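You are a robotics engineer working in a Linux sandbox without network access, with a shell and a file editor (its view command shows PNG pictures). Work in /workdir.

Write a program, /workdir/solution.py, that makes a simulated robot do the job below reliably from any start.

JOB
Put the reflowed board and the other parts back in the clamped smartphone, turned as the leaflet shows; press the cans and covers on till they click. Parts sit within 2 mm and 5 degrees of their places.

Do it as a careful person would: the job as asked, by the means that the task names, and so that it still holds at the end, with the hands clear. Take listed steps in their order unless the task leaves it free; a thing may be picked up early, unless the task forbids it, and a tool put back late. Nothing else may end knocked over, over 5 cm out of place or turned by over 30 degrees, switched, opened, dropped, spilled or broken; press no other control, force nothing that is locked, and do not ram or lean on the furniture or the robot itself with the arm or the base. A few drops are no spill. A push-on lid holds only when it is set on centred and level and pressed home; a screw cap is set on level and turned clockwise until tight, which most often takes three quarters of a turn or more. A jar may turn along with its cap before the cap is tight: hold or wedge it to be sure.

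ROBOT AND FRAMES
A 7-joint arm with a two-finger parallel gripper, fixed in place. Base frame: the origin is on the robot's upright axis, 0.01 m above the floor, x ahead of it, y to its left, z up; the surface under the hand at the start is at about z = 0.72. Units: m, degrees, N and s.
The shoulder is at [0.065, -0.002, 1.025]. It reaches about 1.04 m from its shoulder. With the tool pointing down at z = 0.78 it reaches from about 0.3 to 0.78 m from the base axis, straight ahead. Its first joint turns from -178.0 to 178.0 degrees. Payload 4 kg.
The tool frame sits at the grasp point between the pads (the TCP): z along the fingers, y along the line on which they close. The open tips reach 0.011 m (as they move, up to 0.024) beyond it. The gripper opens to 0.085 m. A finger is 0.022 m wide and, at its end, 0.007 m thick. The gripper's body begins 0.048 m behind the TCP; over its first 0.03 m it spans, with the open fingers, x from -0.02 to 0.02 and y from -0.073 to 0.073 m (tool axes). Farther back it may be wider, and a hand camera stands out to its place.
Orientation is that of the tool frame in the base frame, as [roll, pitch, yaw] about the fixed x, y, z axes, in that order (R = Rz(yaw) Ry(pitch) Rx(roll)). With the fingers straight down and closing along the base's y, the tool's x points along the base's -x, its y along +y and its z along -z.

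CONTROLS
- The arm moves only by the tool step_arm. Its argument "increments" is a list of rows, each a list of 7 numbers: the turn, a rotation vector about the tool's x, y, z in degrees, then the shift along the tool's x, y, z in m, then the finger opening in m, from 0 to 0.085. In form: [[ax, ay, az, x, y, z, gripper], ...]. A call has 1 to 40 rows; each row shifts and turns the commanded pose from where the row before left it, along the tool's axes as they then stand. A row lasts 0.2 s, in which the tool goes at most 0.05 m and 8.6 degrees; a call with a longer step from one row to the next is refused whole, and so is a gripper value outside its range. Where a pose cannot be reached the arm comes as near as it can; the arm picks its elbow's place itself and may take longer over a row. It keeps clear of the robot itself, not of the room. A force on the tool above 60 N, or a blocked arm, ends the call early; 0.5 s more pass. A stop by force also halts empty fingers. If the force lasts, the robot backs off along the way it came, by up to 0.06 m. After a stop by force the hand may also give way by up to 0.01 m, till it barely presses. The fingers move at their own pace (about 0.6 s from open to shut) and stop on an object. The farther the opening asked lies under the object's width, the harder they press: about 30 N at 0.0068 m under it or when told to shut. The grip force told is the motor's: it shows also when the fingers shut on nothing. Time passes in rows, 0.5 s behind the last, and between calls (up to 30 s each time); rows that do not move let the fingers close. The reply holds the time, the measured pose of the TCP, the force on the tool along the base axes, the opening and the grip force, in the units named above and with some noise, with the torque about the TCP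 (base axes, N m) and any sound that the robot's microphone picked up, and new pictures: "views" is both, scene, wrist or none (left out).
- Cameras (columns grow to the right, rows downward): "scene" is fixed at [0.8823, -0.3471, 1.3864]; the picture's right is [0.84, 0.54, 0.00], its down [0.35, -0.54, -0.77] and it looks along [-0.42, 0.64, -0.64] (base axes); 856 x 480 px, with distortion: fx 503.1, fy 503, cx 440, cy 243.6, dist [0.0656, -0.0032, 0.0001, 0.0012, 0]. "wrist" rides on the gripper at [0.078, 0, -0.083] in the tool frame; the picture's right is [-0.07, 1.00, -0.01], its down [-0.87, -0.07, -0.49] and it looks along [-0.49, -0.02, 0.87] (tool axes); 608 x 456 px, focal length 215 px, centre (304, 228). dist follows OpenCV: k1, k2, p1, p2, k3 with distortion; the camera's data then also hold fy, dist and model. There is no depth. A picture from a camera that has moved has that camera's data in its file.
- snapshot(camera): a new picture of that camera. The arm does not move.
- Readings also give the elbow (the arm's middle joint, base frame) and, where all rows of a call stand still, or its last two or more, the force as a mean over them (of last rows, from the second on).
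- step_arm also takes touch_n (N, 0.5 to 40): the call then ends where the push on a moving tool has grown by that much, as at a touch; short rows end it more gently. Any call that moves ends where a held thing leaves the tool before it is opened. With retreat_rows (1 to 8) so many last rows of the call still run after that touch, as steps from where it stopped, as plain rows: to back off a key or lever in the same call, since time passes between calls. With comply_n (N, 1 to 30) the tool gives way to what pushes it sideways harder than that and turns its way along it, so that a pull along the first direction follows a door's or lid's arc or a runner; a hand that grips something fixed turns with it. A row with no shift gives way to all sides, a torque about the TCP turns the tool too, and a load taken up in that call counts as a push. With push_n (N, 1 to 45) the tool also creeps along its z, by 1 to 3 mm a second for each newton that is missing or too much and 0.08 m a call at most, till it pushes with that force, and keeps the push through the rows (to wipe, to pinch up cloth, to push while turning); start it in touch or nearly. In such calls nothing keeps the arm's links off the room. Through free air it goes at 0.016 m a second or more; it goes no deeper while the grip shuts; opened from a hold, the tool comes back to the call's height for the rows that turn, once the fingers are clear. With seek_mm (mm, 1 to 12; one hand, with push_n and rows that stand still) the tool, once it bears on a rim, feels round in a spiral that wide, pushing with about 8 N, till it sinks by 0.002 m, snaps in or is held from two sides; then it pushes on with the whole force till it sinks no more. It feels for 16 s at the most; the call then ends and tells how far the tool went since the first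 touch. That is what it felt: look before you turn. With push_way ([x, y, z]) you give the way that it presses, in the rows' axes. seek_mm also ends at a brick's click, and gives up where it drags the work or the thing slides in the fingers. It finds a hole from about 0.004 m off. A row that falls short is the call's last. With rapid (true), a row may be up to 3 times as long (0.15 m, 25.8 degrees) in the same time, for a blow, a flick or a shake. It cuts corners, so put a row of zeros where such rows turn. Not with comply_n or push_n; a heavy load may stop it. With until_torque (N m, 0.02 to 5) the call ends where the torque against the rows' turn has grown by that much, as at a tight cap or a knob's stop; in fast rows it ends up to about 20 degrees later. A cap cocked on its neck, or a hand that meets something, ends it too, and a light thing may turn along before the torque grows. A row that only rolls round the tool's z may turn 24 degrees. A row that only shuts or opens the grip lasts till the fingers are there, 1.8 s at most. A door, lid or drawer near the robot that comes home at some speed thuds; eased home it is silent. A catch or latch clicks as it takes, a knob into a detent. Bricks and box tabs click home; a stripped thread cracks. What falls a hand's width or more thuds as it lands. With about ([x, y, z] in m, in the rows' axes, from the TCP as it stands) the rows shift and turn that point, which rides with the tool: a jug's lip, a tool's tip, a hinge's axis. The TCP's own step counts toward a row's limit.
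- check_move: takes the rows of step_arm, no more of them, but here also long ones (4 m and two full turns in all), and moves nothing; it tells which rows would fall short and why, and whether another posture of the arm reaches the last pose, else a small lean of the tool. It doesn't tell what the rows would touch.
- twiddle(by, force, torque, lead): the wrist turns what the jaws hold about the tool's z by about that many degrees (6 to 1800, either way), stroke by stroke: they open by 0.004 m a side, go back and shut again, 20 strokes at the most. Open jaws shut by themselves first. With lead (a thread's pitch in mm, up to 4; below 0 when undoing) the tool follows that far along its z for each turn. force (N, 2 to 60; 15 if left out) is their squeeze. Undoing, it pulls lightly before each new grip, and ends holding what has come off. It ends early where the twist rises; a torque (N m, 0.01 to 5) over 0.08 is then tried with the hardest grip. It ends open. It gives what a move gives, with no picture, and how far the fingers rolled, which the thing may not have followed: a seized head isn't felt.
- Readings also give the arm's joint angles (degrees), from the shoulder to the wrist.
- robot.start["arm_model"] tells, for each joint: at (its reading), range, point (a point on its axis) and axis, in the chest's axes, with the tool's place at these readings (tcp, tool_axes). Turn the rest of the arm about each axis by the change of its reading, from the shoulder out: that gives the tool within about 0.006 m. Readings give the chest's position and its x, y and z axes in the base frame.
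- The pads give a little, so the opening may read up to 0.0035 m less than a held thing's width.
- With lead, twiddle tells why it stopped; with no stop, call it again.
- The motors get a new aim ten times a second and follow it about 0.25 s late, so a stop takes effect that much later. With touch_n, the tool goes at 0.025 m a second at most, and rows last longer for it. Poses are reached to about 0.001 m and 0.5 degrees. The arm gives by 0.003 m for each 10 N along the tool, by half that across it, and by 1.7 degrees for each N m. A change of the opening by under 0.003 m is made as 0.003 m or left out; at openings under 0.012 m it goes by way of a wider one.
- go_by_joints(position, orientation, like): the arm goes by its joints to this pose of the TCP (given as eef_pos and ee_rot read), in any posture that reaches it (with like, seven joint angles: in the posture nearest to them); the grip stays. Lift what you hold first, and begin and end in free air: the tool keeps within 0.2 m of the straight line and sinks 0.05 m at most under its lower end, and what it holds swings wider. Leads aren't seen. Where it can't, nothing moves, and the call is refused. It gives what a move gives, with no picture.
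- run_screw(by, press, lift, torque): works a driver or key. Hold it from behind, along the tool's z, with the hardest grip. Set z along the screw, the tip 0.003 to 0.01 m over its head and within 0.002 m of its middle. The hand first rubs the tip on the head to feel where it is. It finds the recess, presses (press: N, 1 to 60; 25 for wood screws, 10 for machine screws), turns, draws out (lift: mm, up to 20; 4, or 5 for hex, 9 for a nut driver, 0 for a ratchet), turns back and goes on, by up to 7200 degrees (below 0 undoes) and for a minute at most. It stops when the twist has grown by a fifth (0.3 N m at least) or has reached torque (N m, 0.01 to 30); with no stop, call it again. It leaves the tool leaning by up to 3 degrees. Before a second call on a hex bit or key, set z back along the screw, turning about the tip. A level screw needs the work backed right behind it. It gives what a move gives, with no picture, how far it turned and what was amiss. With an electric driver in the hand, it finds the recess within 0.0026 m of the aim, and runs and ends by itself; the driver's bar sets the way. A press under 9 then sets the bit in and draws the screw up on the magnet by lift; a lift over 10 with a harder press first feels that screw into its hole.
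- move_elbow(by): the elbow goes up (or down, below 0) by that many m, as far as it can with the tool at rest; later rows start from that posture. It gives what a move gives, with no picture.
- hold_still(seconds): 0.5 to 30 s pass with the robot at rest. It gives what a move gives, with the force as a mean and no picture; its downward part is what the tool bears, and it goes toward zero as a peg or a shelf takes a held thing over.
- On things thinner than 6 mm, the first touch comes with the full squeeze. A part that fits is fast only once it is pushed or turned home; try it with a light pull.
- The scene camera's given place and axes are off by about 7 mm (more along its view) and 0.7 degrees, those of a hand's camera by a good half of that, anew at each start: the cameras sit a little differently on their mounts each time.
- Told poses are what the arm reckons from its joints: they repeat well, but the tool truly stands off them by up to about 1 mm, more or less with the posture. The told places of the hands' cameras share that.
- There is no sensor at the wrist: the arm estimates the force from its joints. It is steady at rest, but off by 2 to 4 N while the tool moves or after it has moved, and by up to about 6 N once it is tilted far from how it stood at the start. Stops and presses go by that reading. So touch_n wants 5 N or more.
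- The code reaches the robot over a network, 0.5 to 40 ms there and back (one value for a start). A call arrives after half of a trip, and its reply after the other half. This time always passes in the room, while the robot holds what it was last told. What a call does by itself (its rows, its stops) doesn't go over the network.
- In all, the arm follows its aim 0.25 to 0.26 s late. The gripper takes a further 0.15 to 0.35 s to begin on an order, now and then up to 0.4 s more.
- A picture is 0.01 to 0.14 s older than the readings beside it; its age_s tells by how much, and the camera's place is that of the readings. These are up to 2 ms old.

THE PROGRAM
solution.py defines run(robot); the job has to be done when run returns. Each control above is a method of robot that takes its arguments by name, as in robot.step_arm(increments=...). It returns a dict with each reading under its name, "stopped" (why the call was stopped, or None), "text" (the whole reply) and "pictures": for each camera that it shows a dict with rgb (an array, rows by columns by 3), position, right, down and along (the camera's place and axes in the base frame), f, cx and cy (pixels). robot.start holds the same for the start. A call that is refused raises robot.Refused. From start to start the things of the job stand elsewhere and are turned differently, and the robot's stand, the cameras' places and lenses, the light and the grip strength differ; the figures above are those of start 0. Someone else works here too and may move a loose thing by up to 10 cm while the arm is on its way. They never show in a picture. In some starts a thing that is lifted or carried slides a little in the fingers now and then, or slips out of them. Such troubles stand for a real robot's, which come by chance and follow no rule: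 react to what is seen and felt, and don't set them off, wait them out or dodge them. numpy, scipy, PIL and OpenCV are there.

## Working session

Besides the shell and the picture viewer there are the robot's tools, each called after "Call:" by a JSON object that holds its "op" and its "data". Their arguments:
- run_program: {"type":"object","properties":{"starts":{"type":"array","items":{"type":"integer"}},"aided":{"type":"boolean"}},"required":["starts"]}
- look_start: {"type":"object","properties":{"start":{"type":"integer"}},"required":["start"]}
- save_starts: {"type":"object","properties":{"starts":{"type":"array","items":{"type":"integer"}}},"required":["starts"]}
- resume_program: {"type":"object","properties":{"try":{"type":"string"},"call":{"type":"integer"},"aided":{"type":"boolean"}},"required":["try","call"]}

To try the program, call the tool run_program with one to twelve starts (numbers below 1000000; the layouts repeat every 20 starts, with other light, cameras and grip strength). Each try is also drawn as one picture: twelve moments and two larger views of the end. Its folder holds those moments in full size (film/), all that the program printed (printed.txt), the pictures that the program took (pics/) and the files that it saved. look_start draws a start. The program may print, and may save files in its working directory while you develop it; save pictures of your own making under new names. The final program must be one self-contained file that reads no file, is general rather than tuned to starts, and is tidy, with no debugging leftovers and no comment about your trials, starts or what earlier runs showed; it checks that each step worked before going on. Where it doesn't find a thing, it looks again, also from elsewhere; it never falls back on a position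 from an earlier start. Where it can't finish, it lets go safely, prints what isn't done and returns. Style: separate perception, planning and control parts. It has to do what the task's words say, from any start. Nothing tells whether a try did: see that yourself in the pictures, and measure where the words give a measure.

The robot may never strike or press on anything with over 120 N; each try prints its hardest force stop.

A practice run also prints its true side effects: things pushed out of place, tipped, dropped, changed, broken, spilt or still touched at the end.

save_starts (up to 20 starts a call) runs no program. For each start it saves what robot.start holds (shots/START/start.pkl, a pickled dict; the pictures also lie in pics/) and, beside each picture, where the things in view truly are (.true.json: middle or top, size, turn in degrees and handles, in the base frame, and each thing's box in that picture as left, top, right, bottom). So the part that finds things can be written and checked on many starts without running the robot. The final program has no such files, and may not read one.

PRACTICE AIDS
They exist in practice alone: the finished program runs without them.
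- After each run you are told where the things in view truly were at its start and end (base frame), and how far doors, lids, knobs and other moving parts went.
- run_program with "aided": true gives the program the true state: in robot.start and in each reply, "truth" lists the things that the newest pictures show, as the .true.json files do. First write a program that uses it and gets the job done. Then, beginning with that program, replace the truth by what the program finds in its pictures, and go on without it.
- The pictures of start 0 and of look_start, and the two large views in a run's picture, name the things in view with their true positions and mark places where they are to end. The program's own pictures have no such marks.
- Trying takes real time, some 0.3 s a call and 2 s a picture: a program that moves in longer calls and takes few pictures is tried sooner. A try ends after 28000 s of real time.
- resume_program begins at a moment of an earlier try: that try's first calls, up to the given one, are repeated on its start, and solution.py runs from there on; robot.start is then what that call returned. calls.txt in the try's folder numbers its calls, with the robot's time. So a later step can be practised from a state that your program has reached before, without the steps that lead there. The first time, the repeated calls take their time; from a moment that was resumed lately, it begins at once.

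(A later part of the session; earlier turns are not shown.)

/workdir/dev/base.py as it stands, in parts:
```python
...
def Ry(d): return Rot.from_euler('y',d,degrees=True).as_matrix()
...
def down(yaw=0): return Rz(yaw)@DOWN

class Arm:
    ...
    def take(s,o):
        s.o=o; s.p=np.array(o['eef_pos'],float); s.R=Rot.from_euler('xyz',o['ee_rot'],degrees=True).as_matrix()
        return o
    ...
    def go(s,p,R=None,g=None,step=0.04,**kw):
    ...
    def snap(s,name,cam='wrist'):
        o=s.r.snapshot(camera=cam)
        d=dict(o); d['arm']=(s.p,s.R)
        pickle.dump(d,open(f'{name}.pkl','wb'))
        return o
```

View /workdir/tmp/a.png

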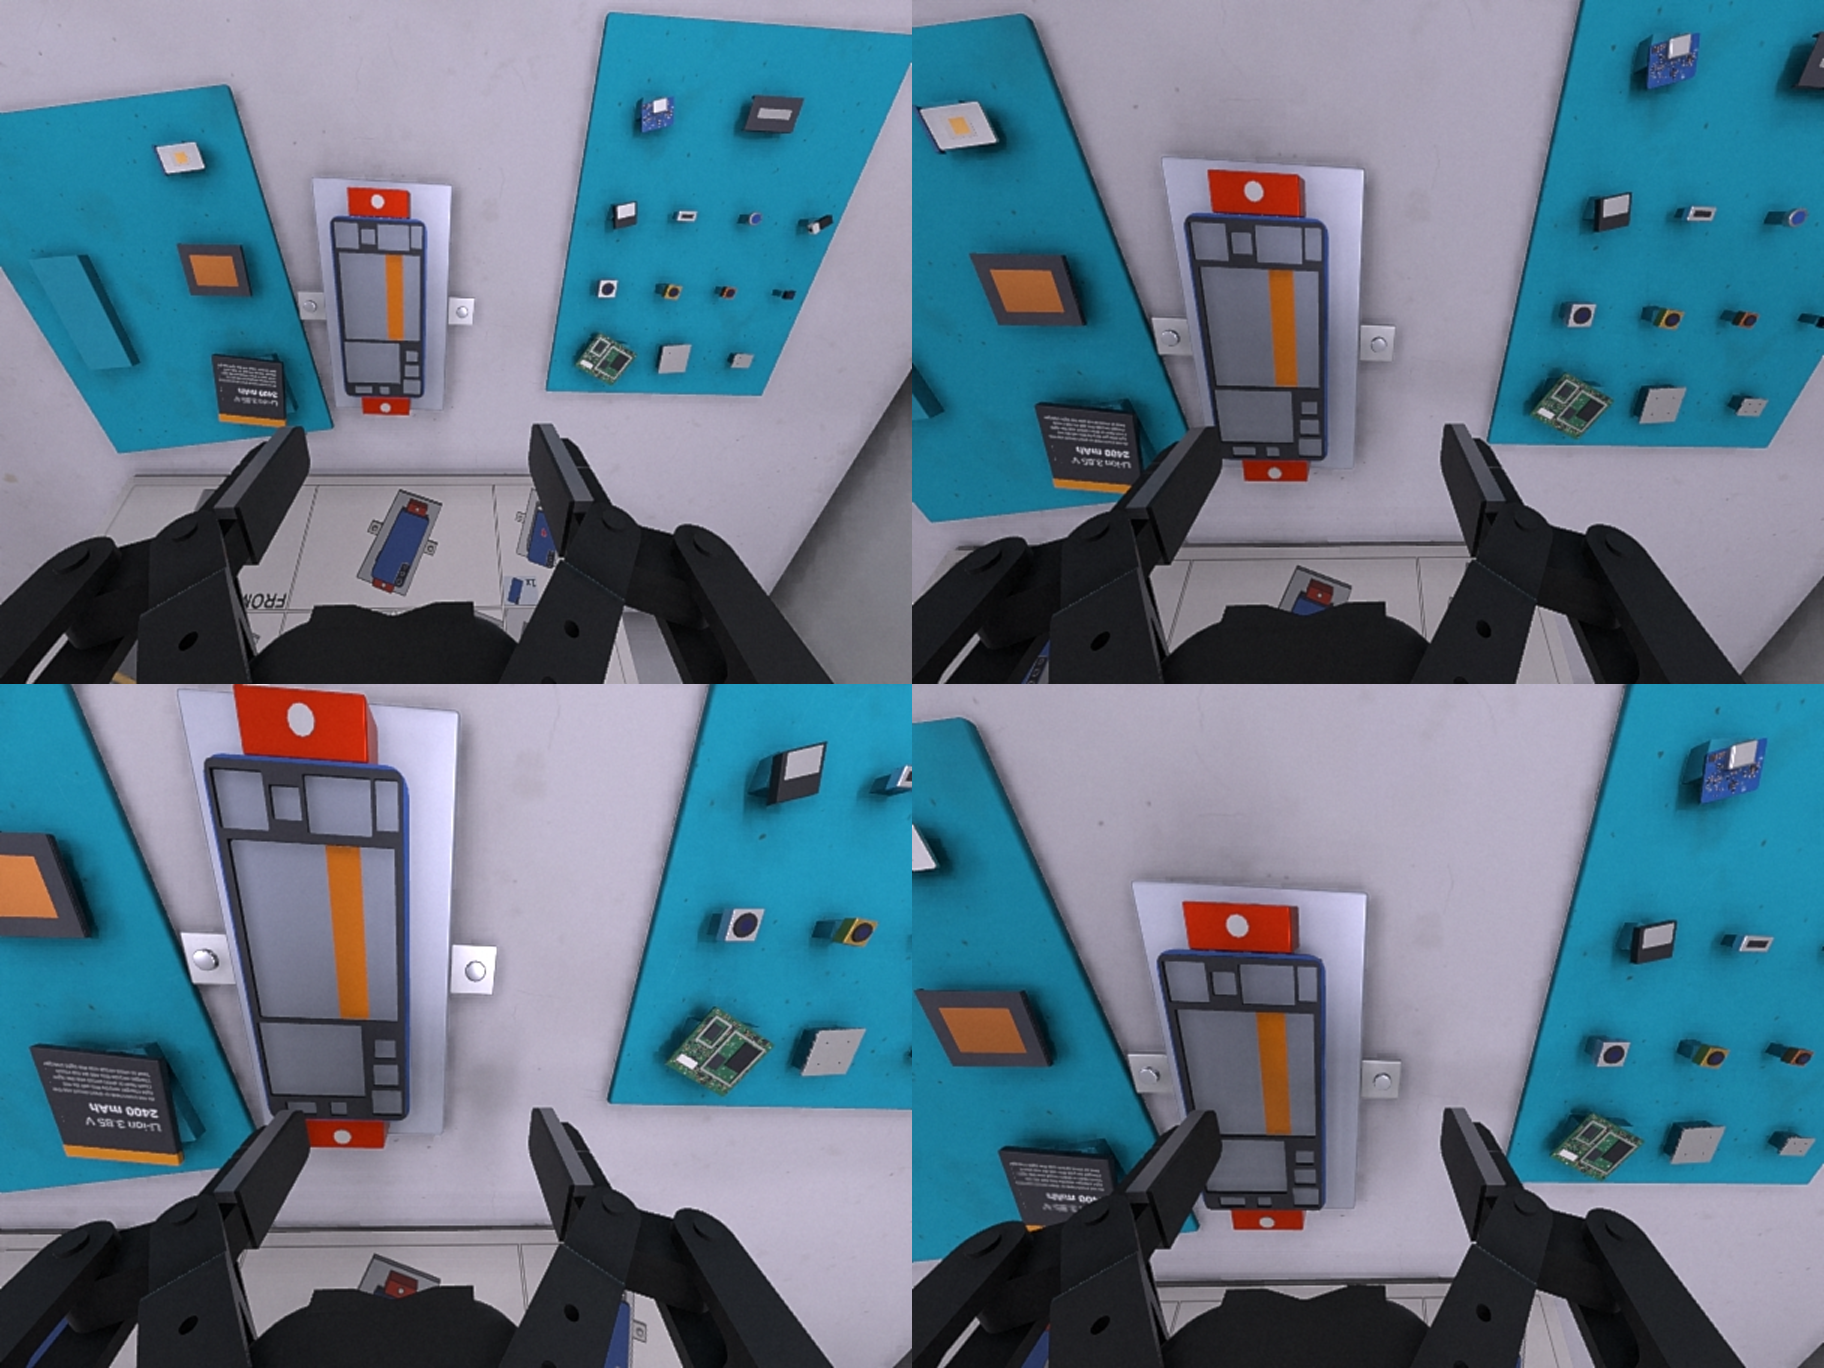

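View /workdir/tmp/b.png

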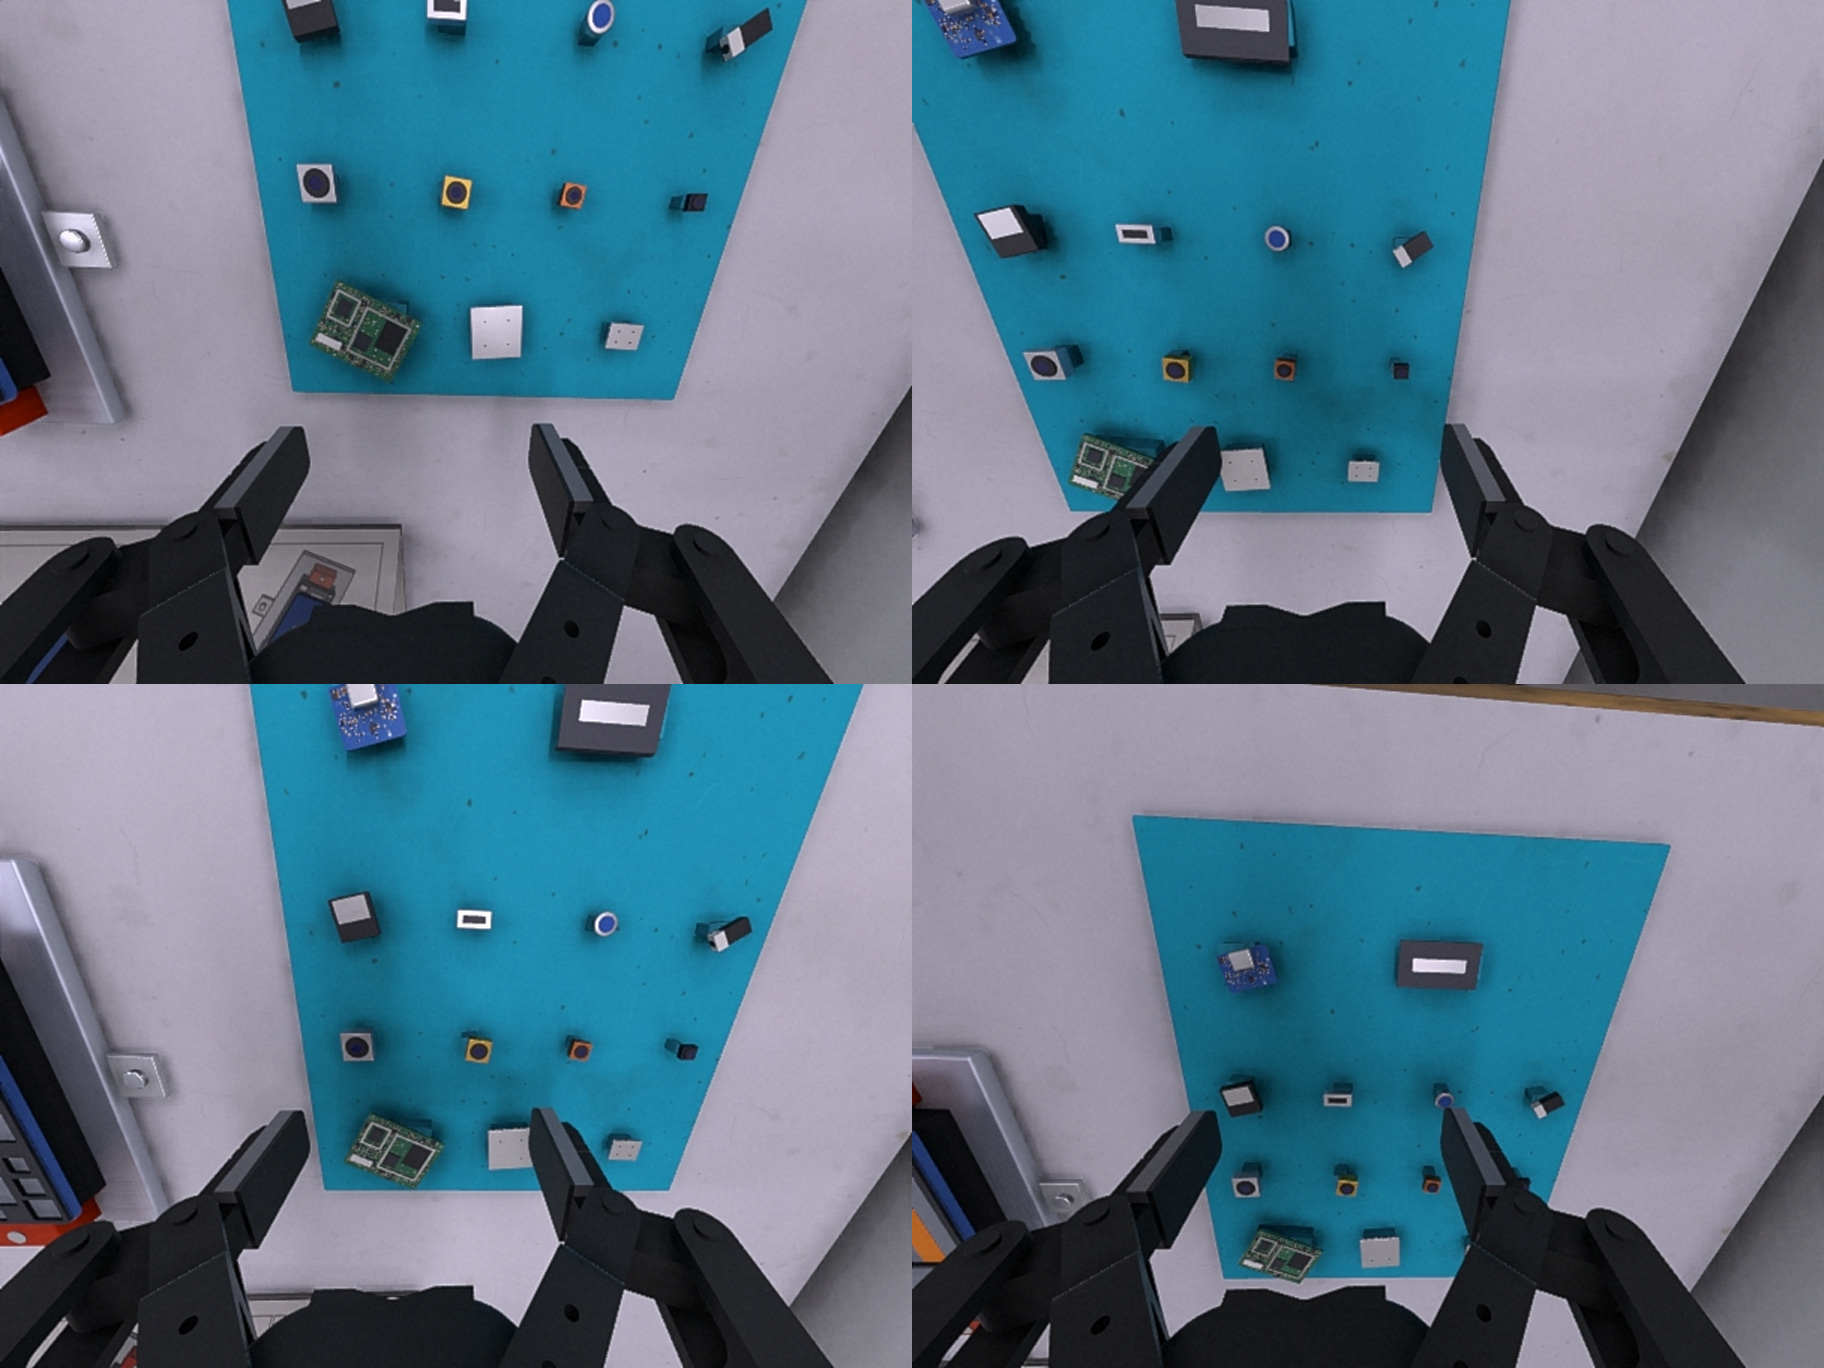

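View /workdir/tmp/c.png

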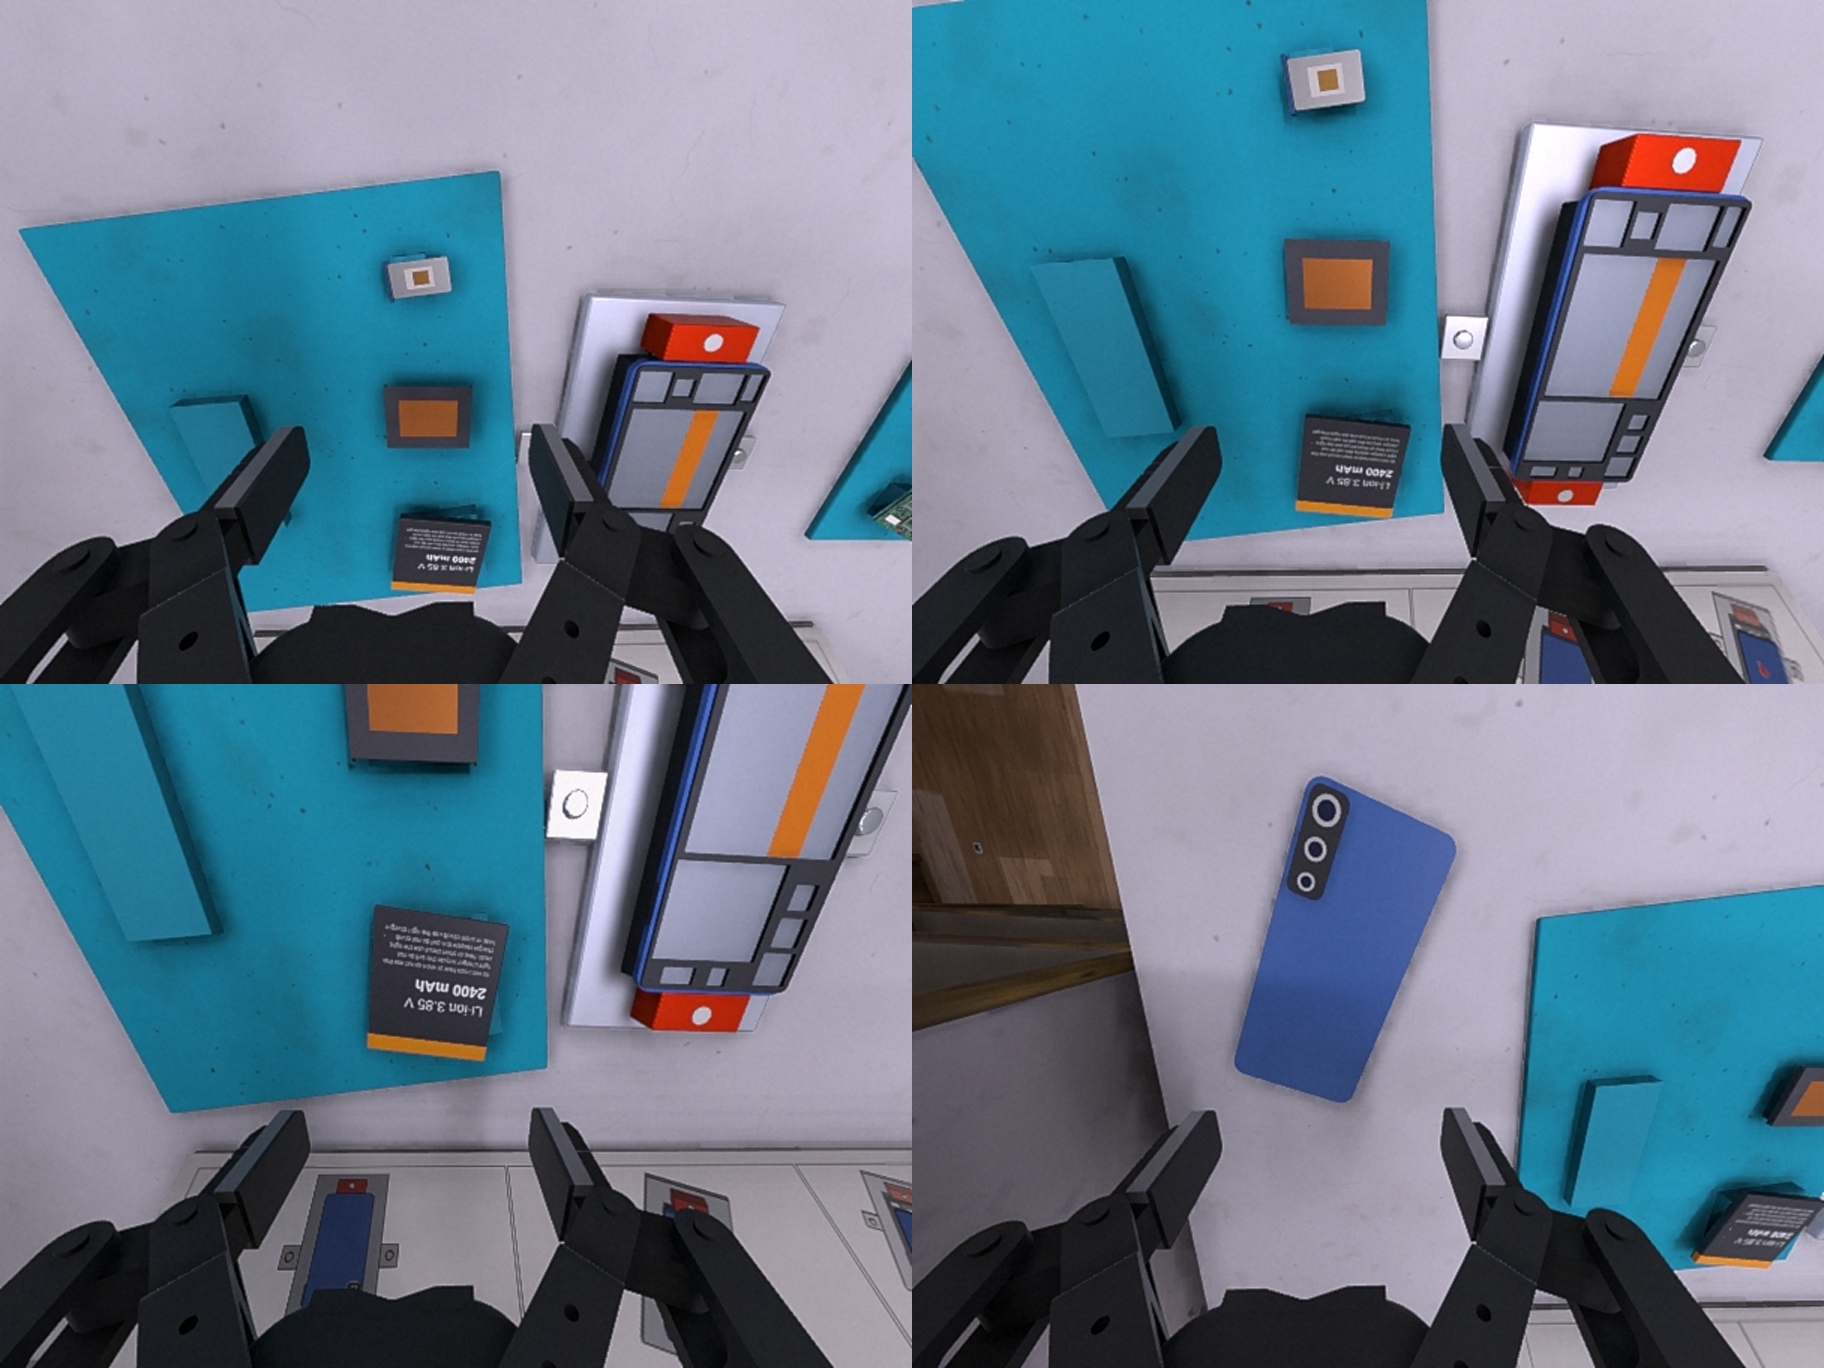

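```bash
cd /workdir; cat > dev/vis.py <<'E'
import numpy as np, cv2, pickle, json
def load(f,cam='wrist'):
    if f.endswith('.pkl'): return pickle.load(open(f,'rb'))['pictures'][cam]
    d=json.load(open(f.replace('.png','.json')))
    d={k:(np.array(v) if isinstance(v,list) else v) for k,v in d.items()}
    d['rgb']=cv2.imread(f)[...,::-1].copy(); return d
def project(c,P):
    Q=(np.asarray(P,float)-c['position'])@np.array([c['right'],c['down'],c['along']]).T
    x=Q[...,0]/Q[...,2]; y=Q[...,1]/Q[...,2]
    if 'dist' in c:
        k1,k2,p1,p2,k3=c['dist']; r=x*x+y*y; g=1+k1*r+k2*r*r+k3*r**3
        x,y=x*g+2*p1*x*y+p2*(r+2*x*x), y*g+p1*(r+2*y*y)+2*p2*x*y
    return np.stack([c['cx']+c['f']*x,c['cy']+c.get('fy',c['f'])*y],-1)
def ray(c,u,v):
    if 'dist' in c:
        K=np.array([[c['f'],0,c['cx']],[0,c['fy'],c['cy']],[0,0,1]])
        x,y=cv2.undistortPoints(np.array([[[u,v]]],float),K,np.array(c['dist']))[0,0]
    else: x,y=(u-c['cx'])/c['f'],(v-c['cy'])/c['f']
    d=x*c['right']+y*c['down']+c['along']; return d/np.linalg.norm(d)
def onz(c,u,v,z):
    d=ray(c,u,v); return c['position']+d*(z-c['position'][2])/d[2]
def tri(obs):
    A=np.zeros((3,3));b=np.zeros(3)
    for c,u,v in obs:
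        d=ray(c,u,v); M=np.eye(3)-np.outer(d,d); A+=M;b+=M@c['position']
    return np.linalg.solve(A,b)
def rect(c,o,ex,ey,w,h,res,off=-0.5):
    xs=(np.arange(int(w/res))+.5)*res-w/2; ys=(np.arange(int(h/res))+.5)*res-h/2
    P=np.array(o)+xs[None,:,None]*np.array(ex)-ys[:,None,None]*np.array(ey)
    uv=(project(c,P)+off).astype(np.float32)
    return cv2.remap(c['rgb'],uv[...,0],uv[...,1],cv2.INTER_CUBIC)[...,::-1].copy()
def mont(ims, cols, scale=1.0):
    if scale!=1: ims=[cv2.resize(i,None,fx=scale,fy=scale,interpolation=cv2.INTER_AREA if scale<1 else cv2.INTER_CUBIC) for i in ims]
    h=max(i.shape[0] for i in ims); w=max(i.shape[1] for i in ims)
    rows=(len(ims)+cols-1)//cols
    out=np.zeros((rows*h,cols*w,3),np.uint8)
    for k,i in enumerate(ims):
        if i.ndim==2: i=cv2.cvtColor(i,cv2.COLOR_GRAY2BGR)
        out[(k//cols)*h:(k//cols)*h+i.shape[0],(k%cols)*w:(k%cols)*w+i.shape[1]]=i
    return out
E
cd /workdir; python3 - <<'E'
import sys; sys.path.insert(0,'dev')
from vis import *
c=load('runs/003_start1/leaf.pkl')
cv2.imwrite('tmp/a.png',cv2.resize(c['rgb'][...,::-1],None,fx=2,fy=2,interpolation=cv2.INTER_CUBIC))
s=load('shots/1/pics/000_scene.png')
k=608/533
print(tri([(c,(1070-693)*k,(893-600)*k),(s,469,28)]))
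print(tri([(c,(1083-693)*k,(700-600)*k),(s,422,165)]))
print(tri([(c,(798-693)*k,(694-600)*k),(s,585,252)]))
E
```

```text
[0.92422472 0.2626211  1.02505244]
[0.76496355 0.25660738 0.75811672]
[ 0.77358273 -0.16862055  0.74422974]
```

```bash
cd /workdir; cat dev/base.py > solution.py; cat >> solution.py <<'E'
def run(robot):
    a=Arm(robot)
    n=np.array([-0.875,0,0.484]); up=np.array([0.484,0,0.875]); o=np.array([0.775,0.056,0.742])
    R=Ry(-61)@down(0)
    a.go([0.70,0.056,1.03],R)
    for r,s in enumerate([0.215,0.125]):
        ys=[0.17,0.085,0,-0.085,-0.17]
        for k in (range(5) if r==0 else range(4,-1,-1)):
            p=o+up*(s+0.078)+n*0.036+np.array([0,ys[k],0])
            a.go(p,R); a.snap(f'leaf{r*5+k+1}')
    for k,y in enumerate([0.17,0.05,-0.12]):
        p=o+up*(0.03+0.078)+n*0.036+np.array([0,y,0])
        a.go(p,R); a.snap(f'leaf{11+k}')
E
```

```text
(no output)
```

Call:
{"op": "run_program", "data": {"starts": [1], "aided": true}}

```text
start 1: the program ran to its end; ended at 24 s after 27 calls; force stops 0; side effects: none; picture: runs/004_start1/film.png
truly, at the start (base frame, m): reflowed main board middle [0.648, 0.274, 0.753], turned 61.0 degrees; main camera middle [0.587, 0.263, 0.754], turned -89.0 degrees; wide camera middle [0.589, 0.315, 0.754], turned -99.0 degrees; earpiece middle [0.535, 0.311, 0.753], turned 88.0 degrees; audio jack middle [0.54, 0.413, 0.753], turned 34.0 degrees; loudspeaker middle [0.535, 0.267, 0.753], turned -78.0 degrees; port board middle [0.475, 0.277, 0.753], turned -76.0 degrees; phone battery middle [0.675, -0.024, 0.753], turned -98.0 degrees; card tray middle [0.504, -0.032, 0.752], turned -82.0 degrees; large shield can middle [0.648, 0.334, 0.751], turned 93.0 degrees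; small shield can middle [0.65, 0.395, 0.751], turned 176.0 degrees; board cover middle [0.575, -0.029, 0.75], turned 89.0 degrees; lower cover middle [0.473, 0.354, 0.75], turned 88.0 degrees; back cover middle [0.509, -0.294, 0.742], turned 70.0 degrees; blue parts board middle [0.604, -0.083, 0.745], turned -83.0 degrees; leaflet middle [0.88, 0.056, 0.88], turned -91.0 degrees
truly, at the end (base frame, m): phone battery middle [0.675, -0.024, 0.753], turned -98.0 degrees; card tray middle [0.504, -0.032, 0.752], turned -82.0 degrees; large shield can middle [0.648, 0.334, 0.751], turned 93.0 degrees; small shield can middle [0.65, 0.395, 0.751], turned 176.0 degrees; board cover middle [0.575, -0.029, 0.75], turned 89.0 degrees; back cover middle [0.509, -0.294, 0.742], turned 70.0 degrees; leaflet middle [0.88, 0.056, 0.88], turned -91.0 degrees; blue parts board middle [0.604, -0.083, 0.745], turned -83.0 degrees
go [0.7   0.056 1.03 ] err [-0.2 -0.6  0.2] [ 0.05  0.2  -0.11] F [-4.6, 2.9, -0.4] gap 0.0851 0.0 t 3.5 None None
go [0.8853 0.226  1.0158] err [-0.9  1.1 -1.3] [-0.05 -0.2  -0.09] F [-4.8, 2.0, 0.1] gap 0.0851 0.0 t 5.5 None None
go [0.8853 0.141  1.0158] err [1.3 0.5 1.2] [-0.05  0.3   0.31] F [-3.9, 1.6, -0.5] gap 0.0851 0.1 t 7.5 None None
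go [0.8853 0.056  1.0158] err [ 0.3 -1.1 -0.6] [ 0.05 -0.1  -0.31] F [-3.2, 2.0, -0.1] gap 0.0851 0.0 t 8.8 None None
go [ 0.8853 -0.029   1.0158] err [-1.   0.2  0.3] [-0.  -0.1 -0.1] F [-4.5, 2.6, -0.9] gap 0.0851 0.0 t 10.1 None None
go [ 0.8853 -0.114   1.0158] err [ 0.8  1.2 -0.6] [0.05 0.   0.49] F [-4.2, 2.7, -0.5] gap 0.0851 0.2 t 11.2 None None
go [ 0.8418 -0.114   0.937 ] err [ 0.4 -0.9  0.7] [-0.15  0.2  -0.26] F [-4.4, 1.8, 0.0] gap 0.0851 0.1 t 13.2 None None
go [ 0.8418 -0.029   0.937 ] err [-0.3 -1.2  0.2] [ 0.24 -0.2  -0.16] F [-3.9, 1.8, -1.0] gap 0.0851 0.2 t 14.3 None None
go [0.8418 0.056  0.937 ] err [0.1 0.3 0.4] [-0.34 -0.1   0.09] F [-5.2, 1.7, 0.3] gap 0.0851 0.1 t 15.5 None None
go [0.8418 0.141  0.937 ] err [-0.2 -1.1 -0.4] [-0.24 -0.1  -0.24] F [-3.3, 2.7, -0.1] gap 0.0851 0.0 t 16.6 None None
go [0.8418 0.226  0.937 ] err [-1.   0.1  0.7] [0.15 0.2  0.16] F [-4.7, 2.6, -0.3] gap 0.0851 0.0 t 18.5 None None
go [0.7958 0.226  0.8539] err [0.6 0.3 0.2] [ 0.24 -0.1   0.14] F [-2.6, 2.6, 0.3] gap 0.0851 0.2 t 19.7 None None
go [0.7958 0.106  0.8539] err [-0.7  1.2 -0.6] [-0.1   0.2   0.13] F [-5.7, 2.0, -0.4] gap 0.0851 0.0 t 21.9 None None
go [ 0.7958 -0.064   0.8539] err [-1.  -0.2 -0.5] [ 0.19 -0.2  -0.05] F [-4.9, 2.3, 0.5] gap 0.0851 0.2 t 23.6 None None
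```

```bash
cd /workdir; python3 - <<'E'
import sys; sys.path.insert(0,'dev')
from vis import *
n=np.array([-0.875,0,0.484]); up=np.array([0.484,0,0.875]); o=np.array([0.775,0.056,0.742])
ims=[]
for i in range(1,14):
    c=load(f'runs/004_start1/leaf{i}.pkl')
    p=c['position']; foot=p-n*((p-o)@n)
    ims.append(rect(c,foot+up*0.025,[0,-1,0],up,0.11,0.12,0.00016))
    cv2.imwrite(f'tmp/leaf{i}.png',ims[-1])
cv2.imwrite('tmp/a.png',mont(ims[:6],3))
cv2.imwrite('tmp/b.png',mont(ims[6:12],3))
E
```

```text
(no output)
```

View /workdir/tmp/a.png

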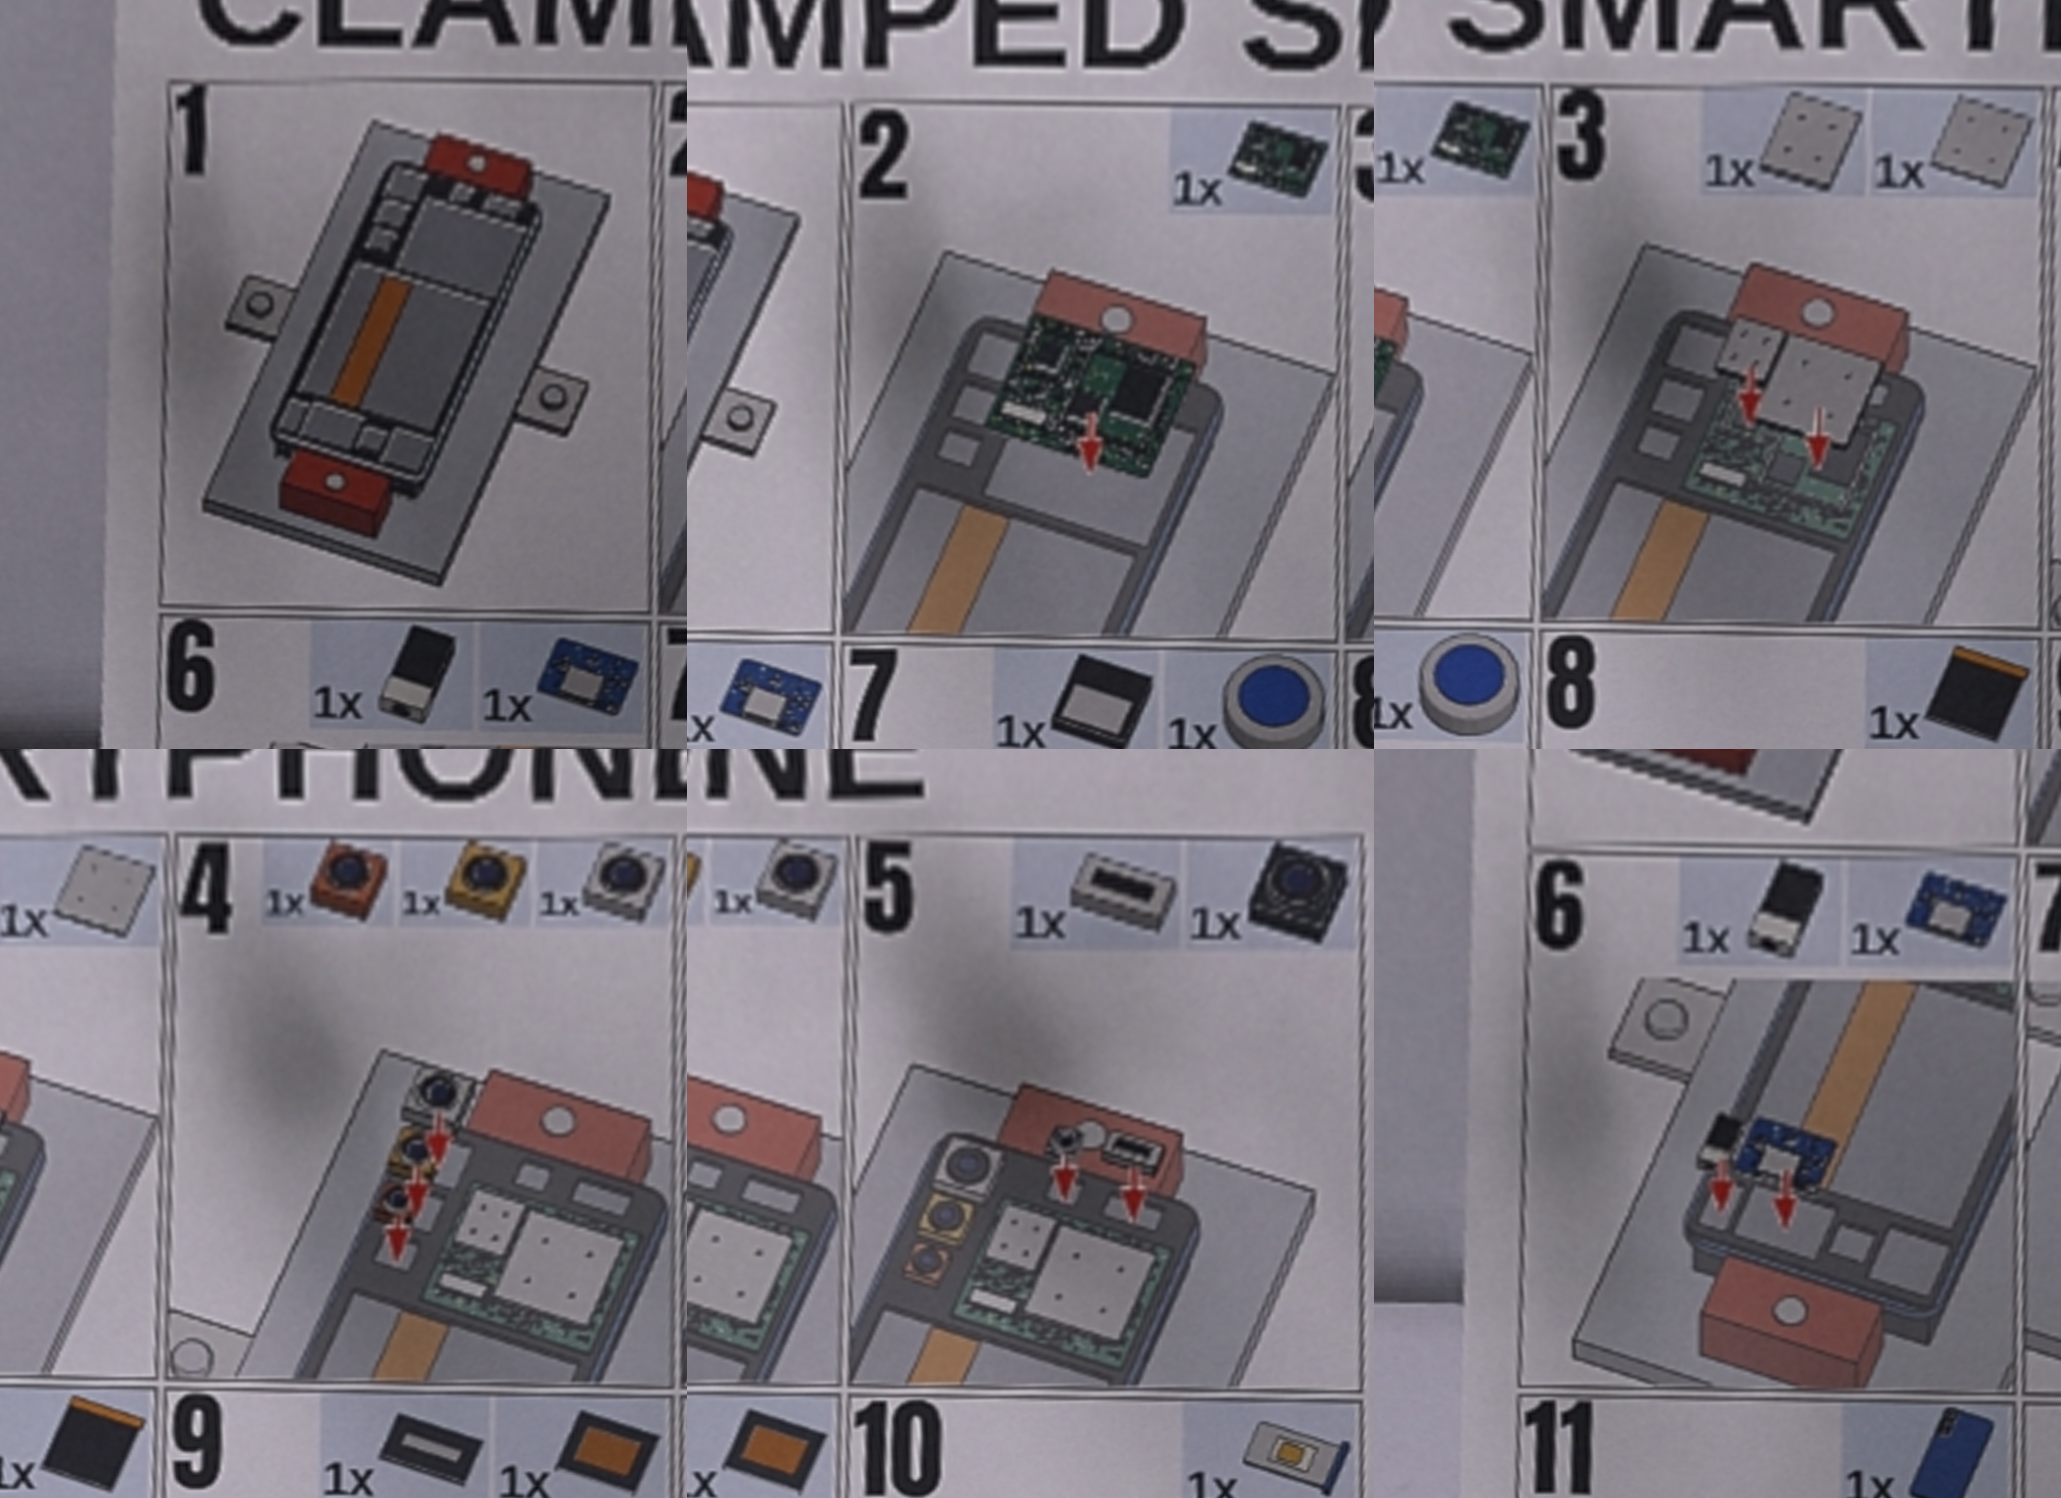

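View /workdir/tmp/b.png

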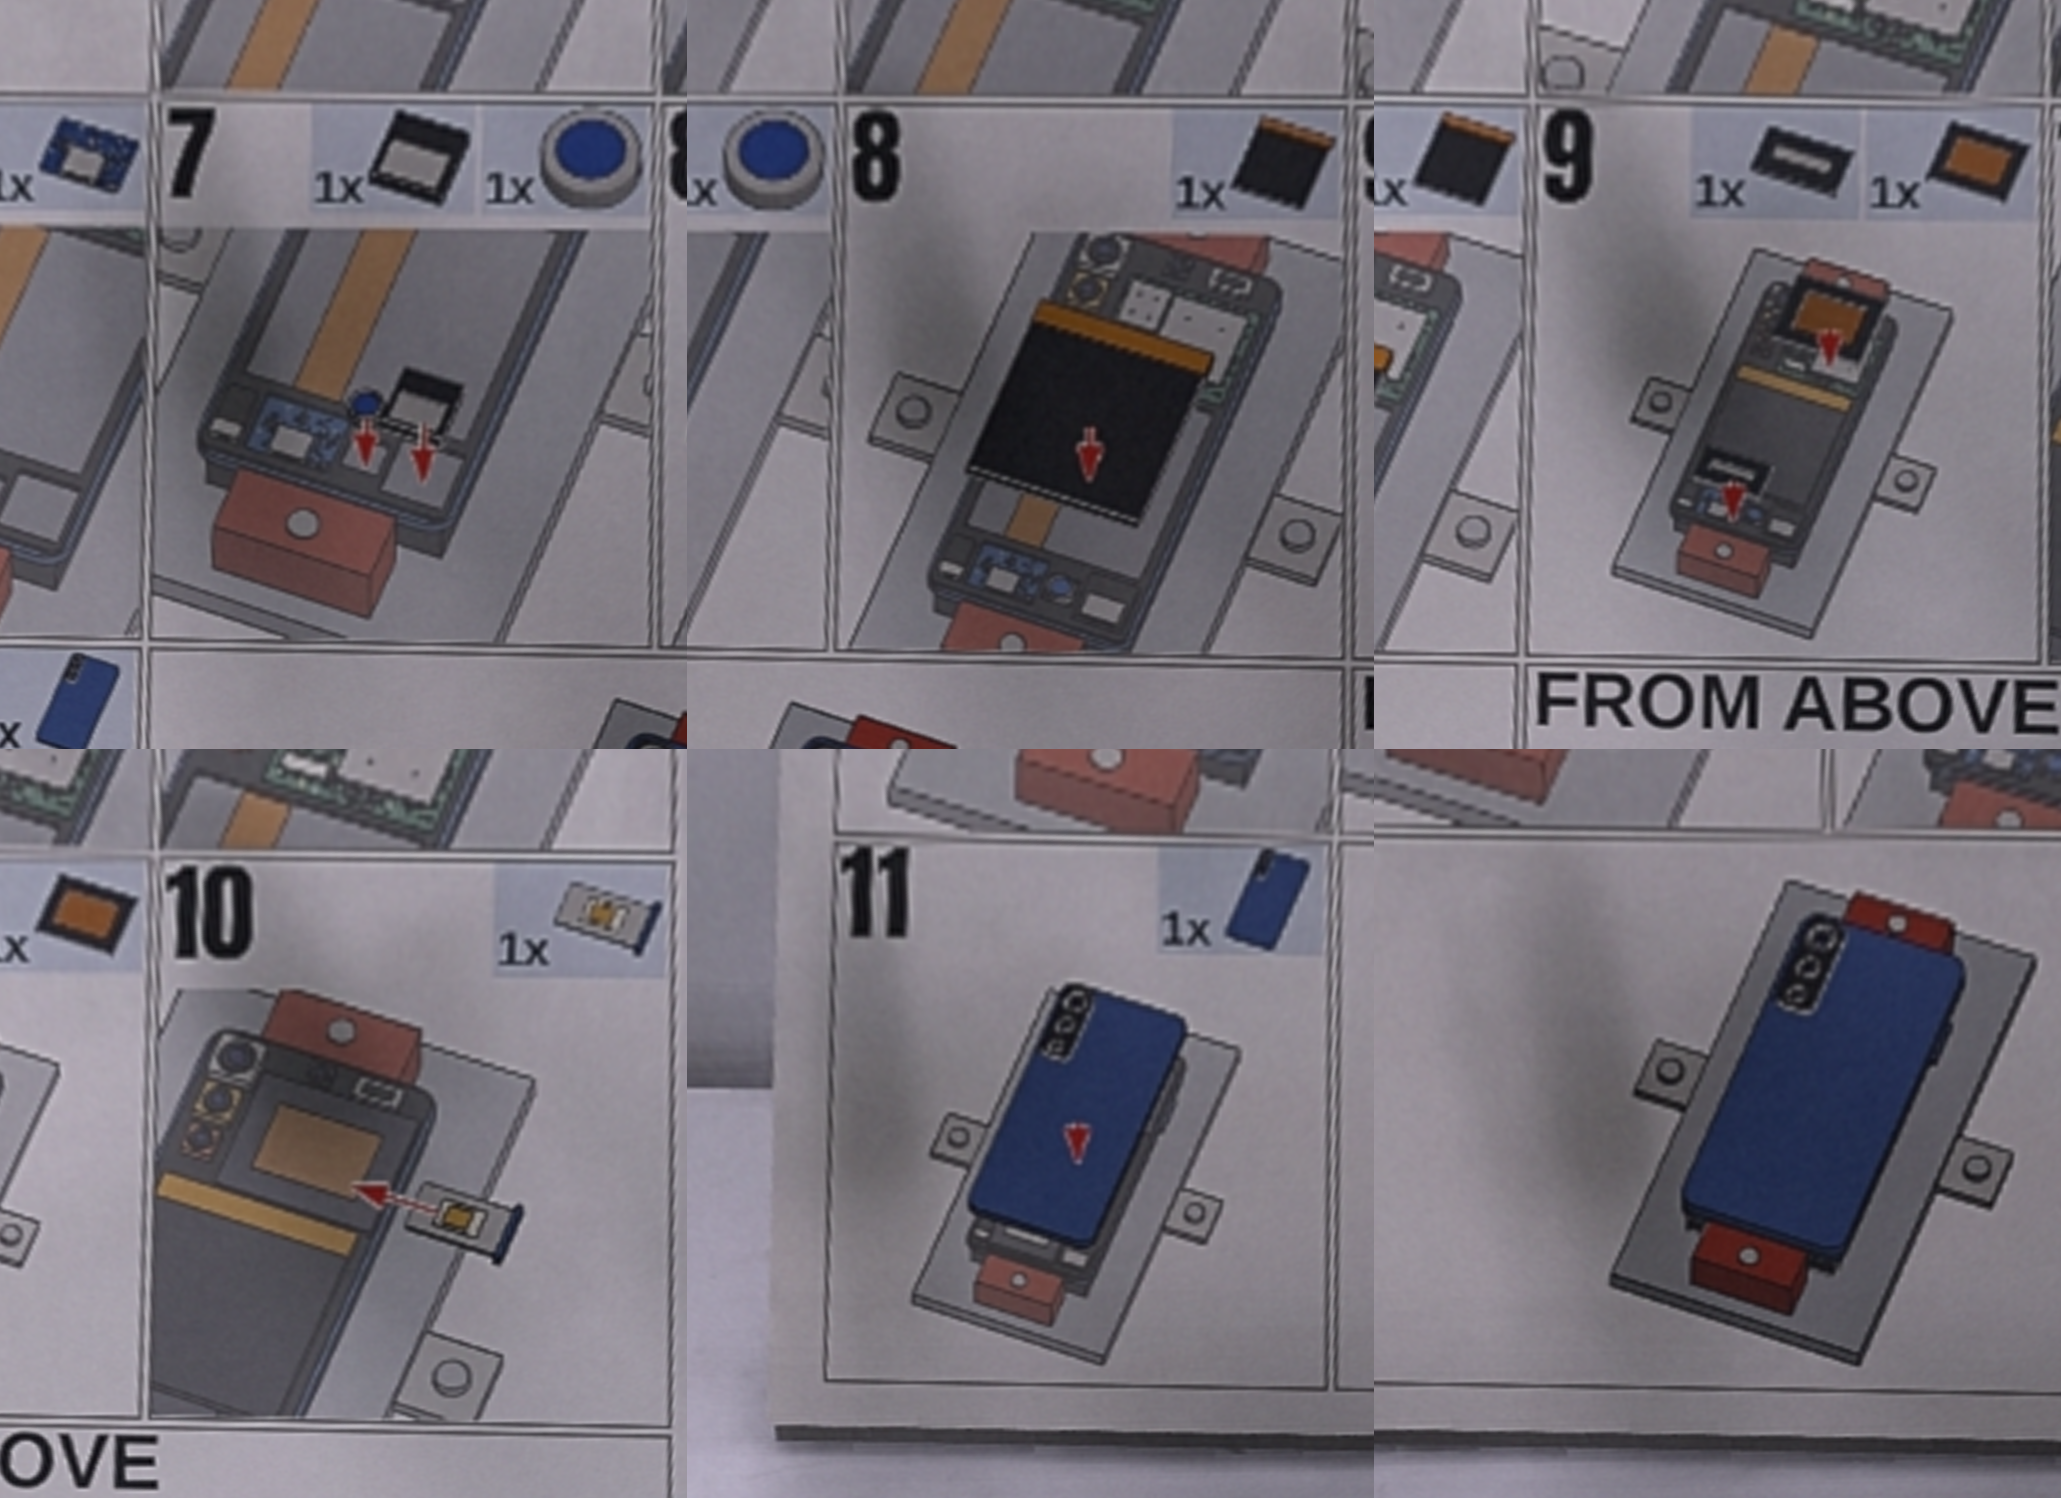

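```bash
cd /workdir
cat dev/base.py > solution.py; cat >> solution.py <<'E'
def run(robot):
    a=Arm(robot)
    def st(rows,tag,**kw):
        o=a.take(robot.step_arm(increments=rows,**kw)); print(tag,o['time'],o['eef_pos'],o['ee_rot'],o['force'],o['finger_gap'],o['grasp_force'],o['stopped'],o['joint angles']); return o
    def hs(t=0.5):
        o=a.take(robot.hold_still(seconds=t)); print('hold',o['time'],o['eef_pos'],o['ee_rot'],o['force'],o['finger_gap'],o['joint angles']); return o
    a.go([0.46,0.13,0.85],down(0))
    hs();o=hs(); print(o['text'])
    g=0.085
    st([[0,0,0,0,0,0,g]],'zero'); o=st([[0,0,0,0,0,0,g]]*3,'zero'); print(o['text'])
    for ax in range(3):
        for d in [0.0002]*5+[-0.0002]*6+[0.001,0.001,-0.001,-0.001,0.005,-0.005]:
            r=[0,0,0,0,0,0,g]; r[3+ax]=d
            st([r],f'ax{ax} {d}')
    for ax in [0,2]:
        for d in [0.1]*4+[-0.1]*4+[1,-1]:
            r=[0,0,0,0,0,0,g]; r[ax]=d
            st([r],f'rot{ax} {d}')
    for g in [0.06,0.058,0.056,0.057,0.02,0.019,0.016,0.0175,0.01,0.008,0.011,0.005,0.0,0.004]:
        st([[0,0,0,0,0,0,g]],f'g {g}')
E
```

```text
(no output)
```

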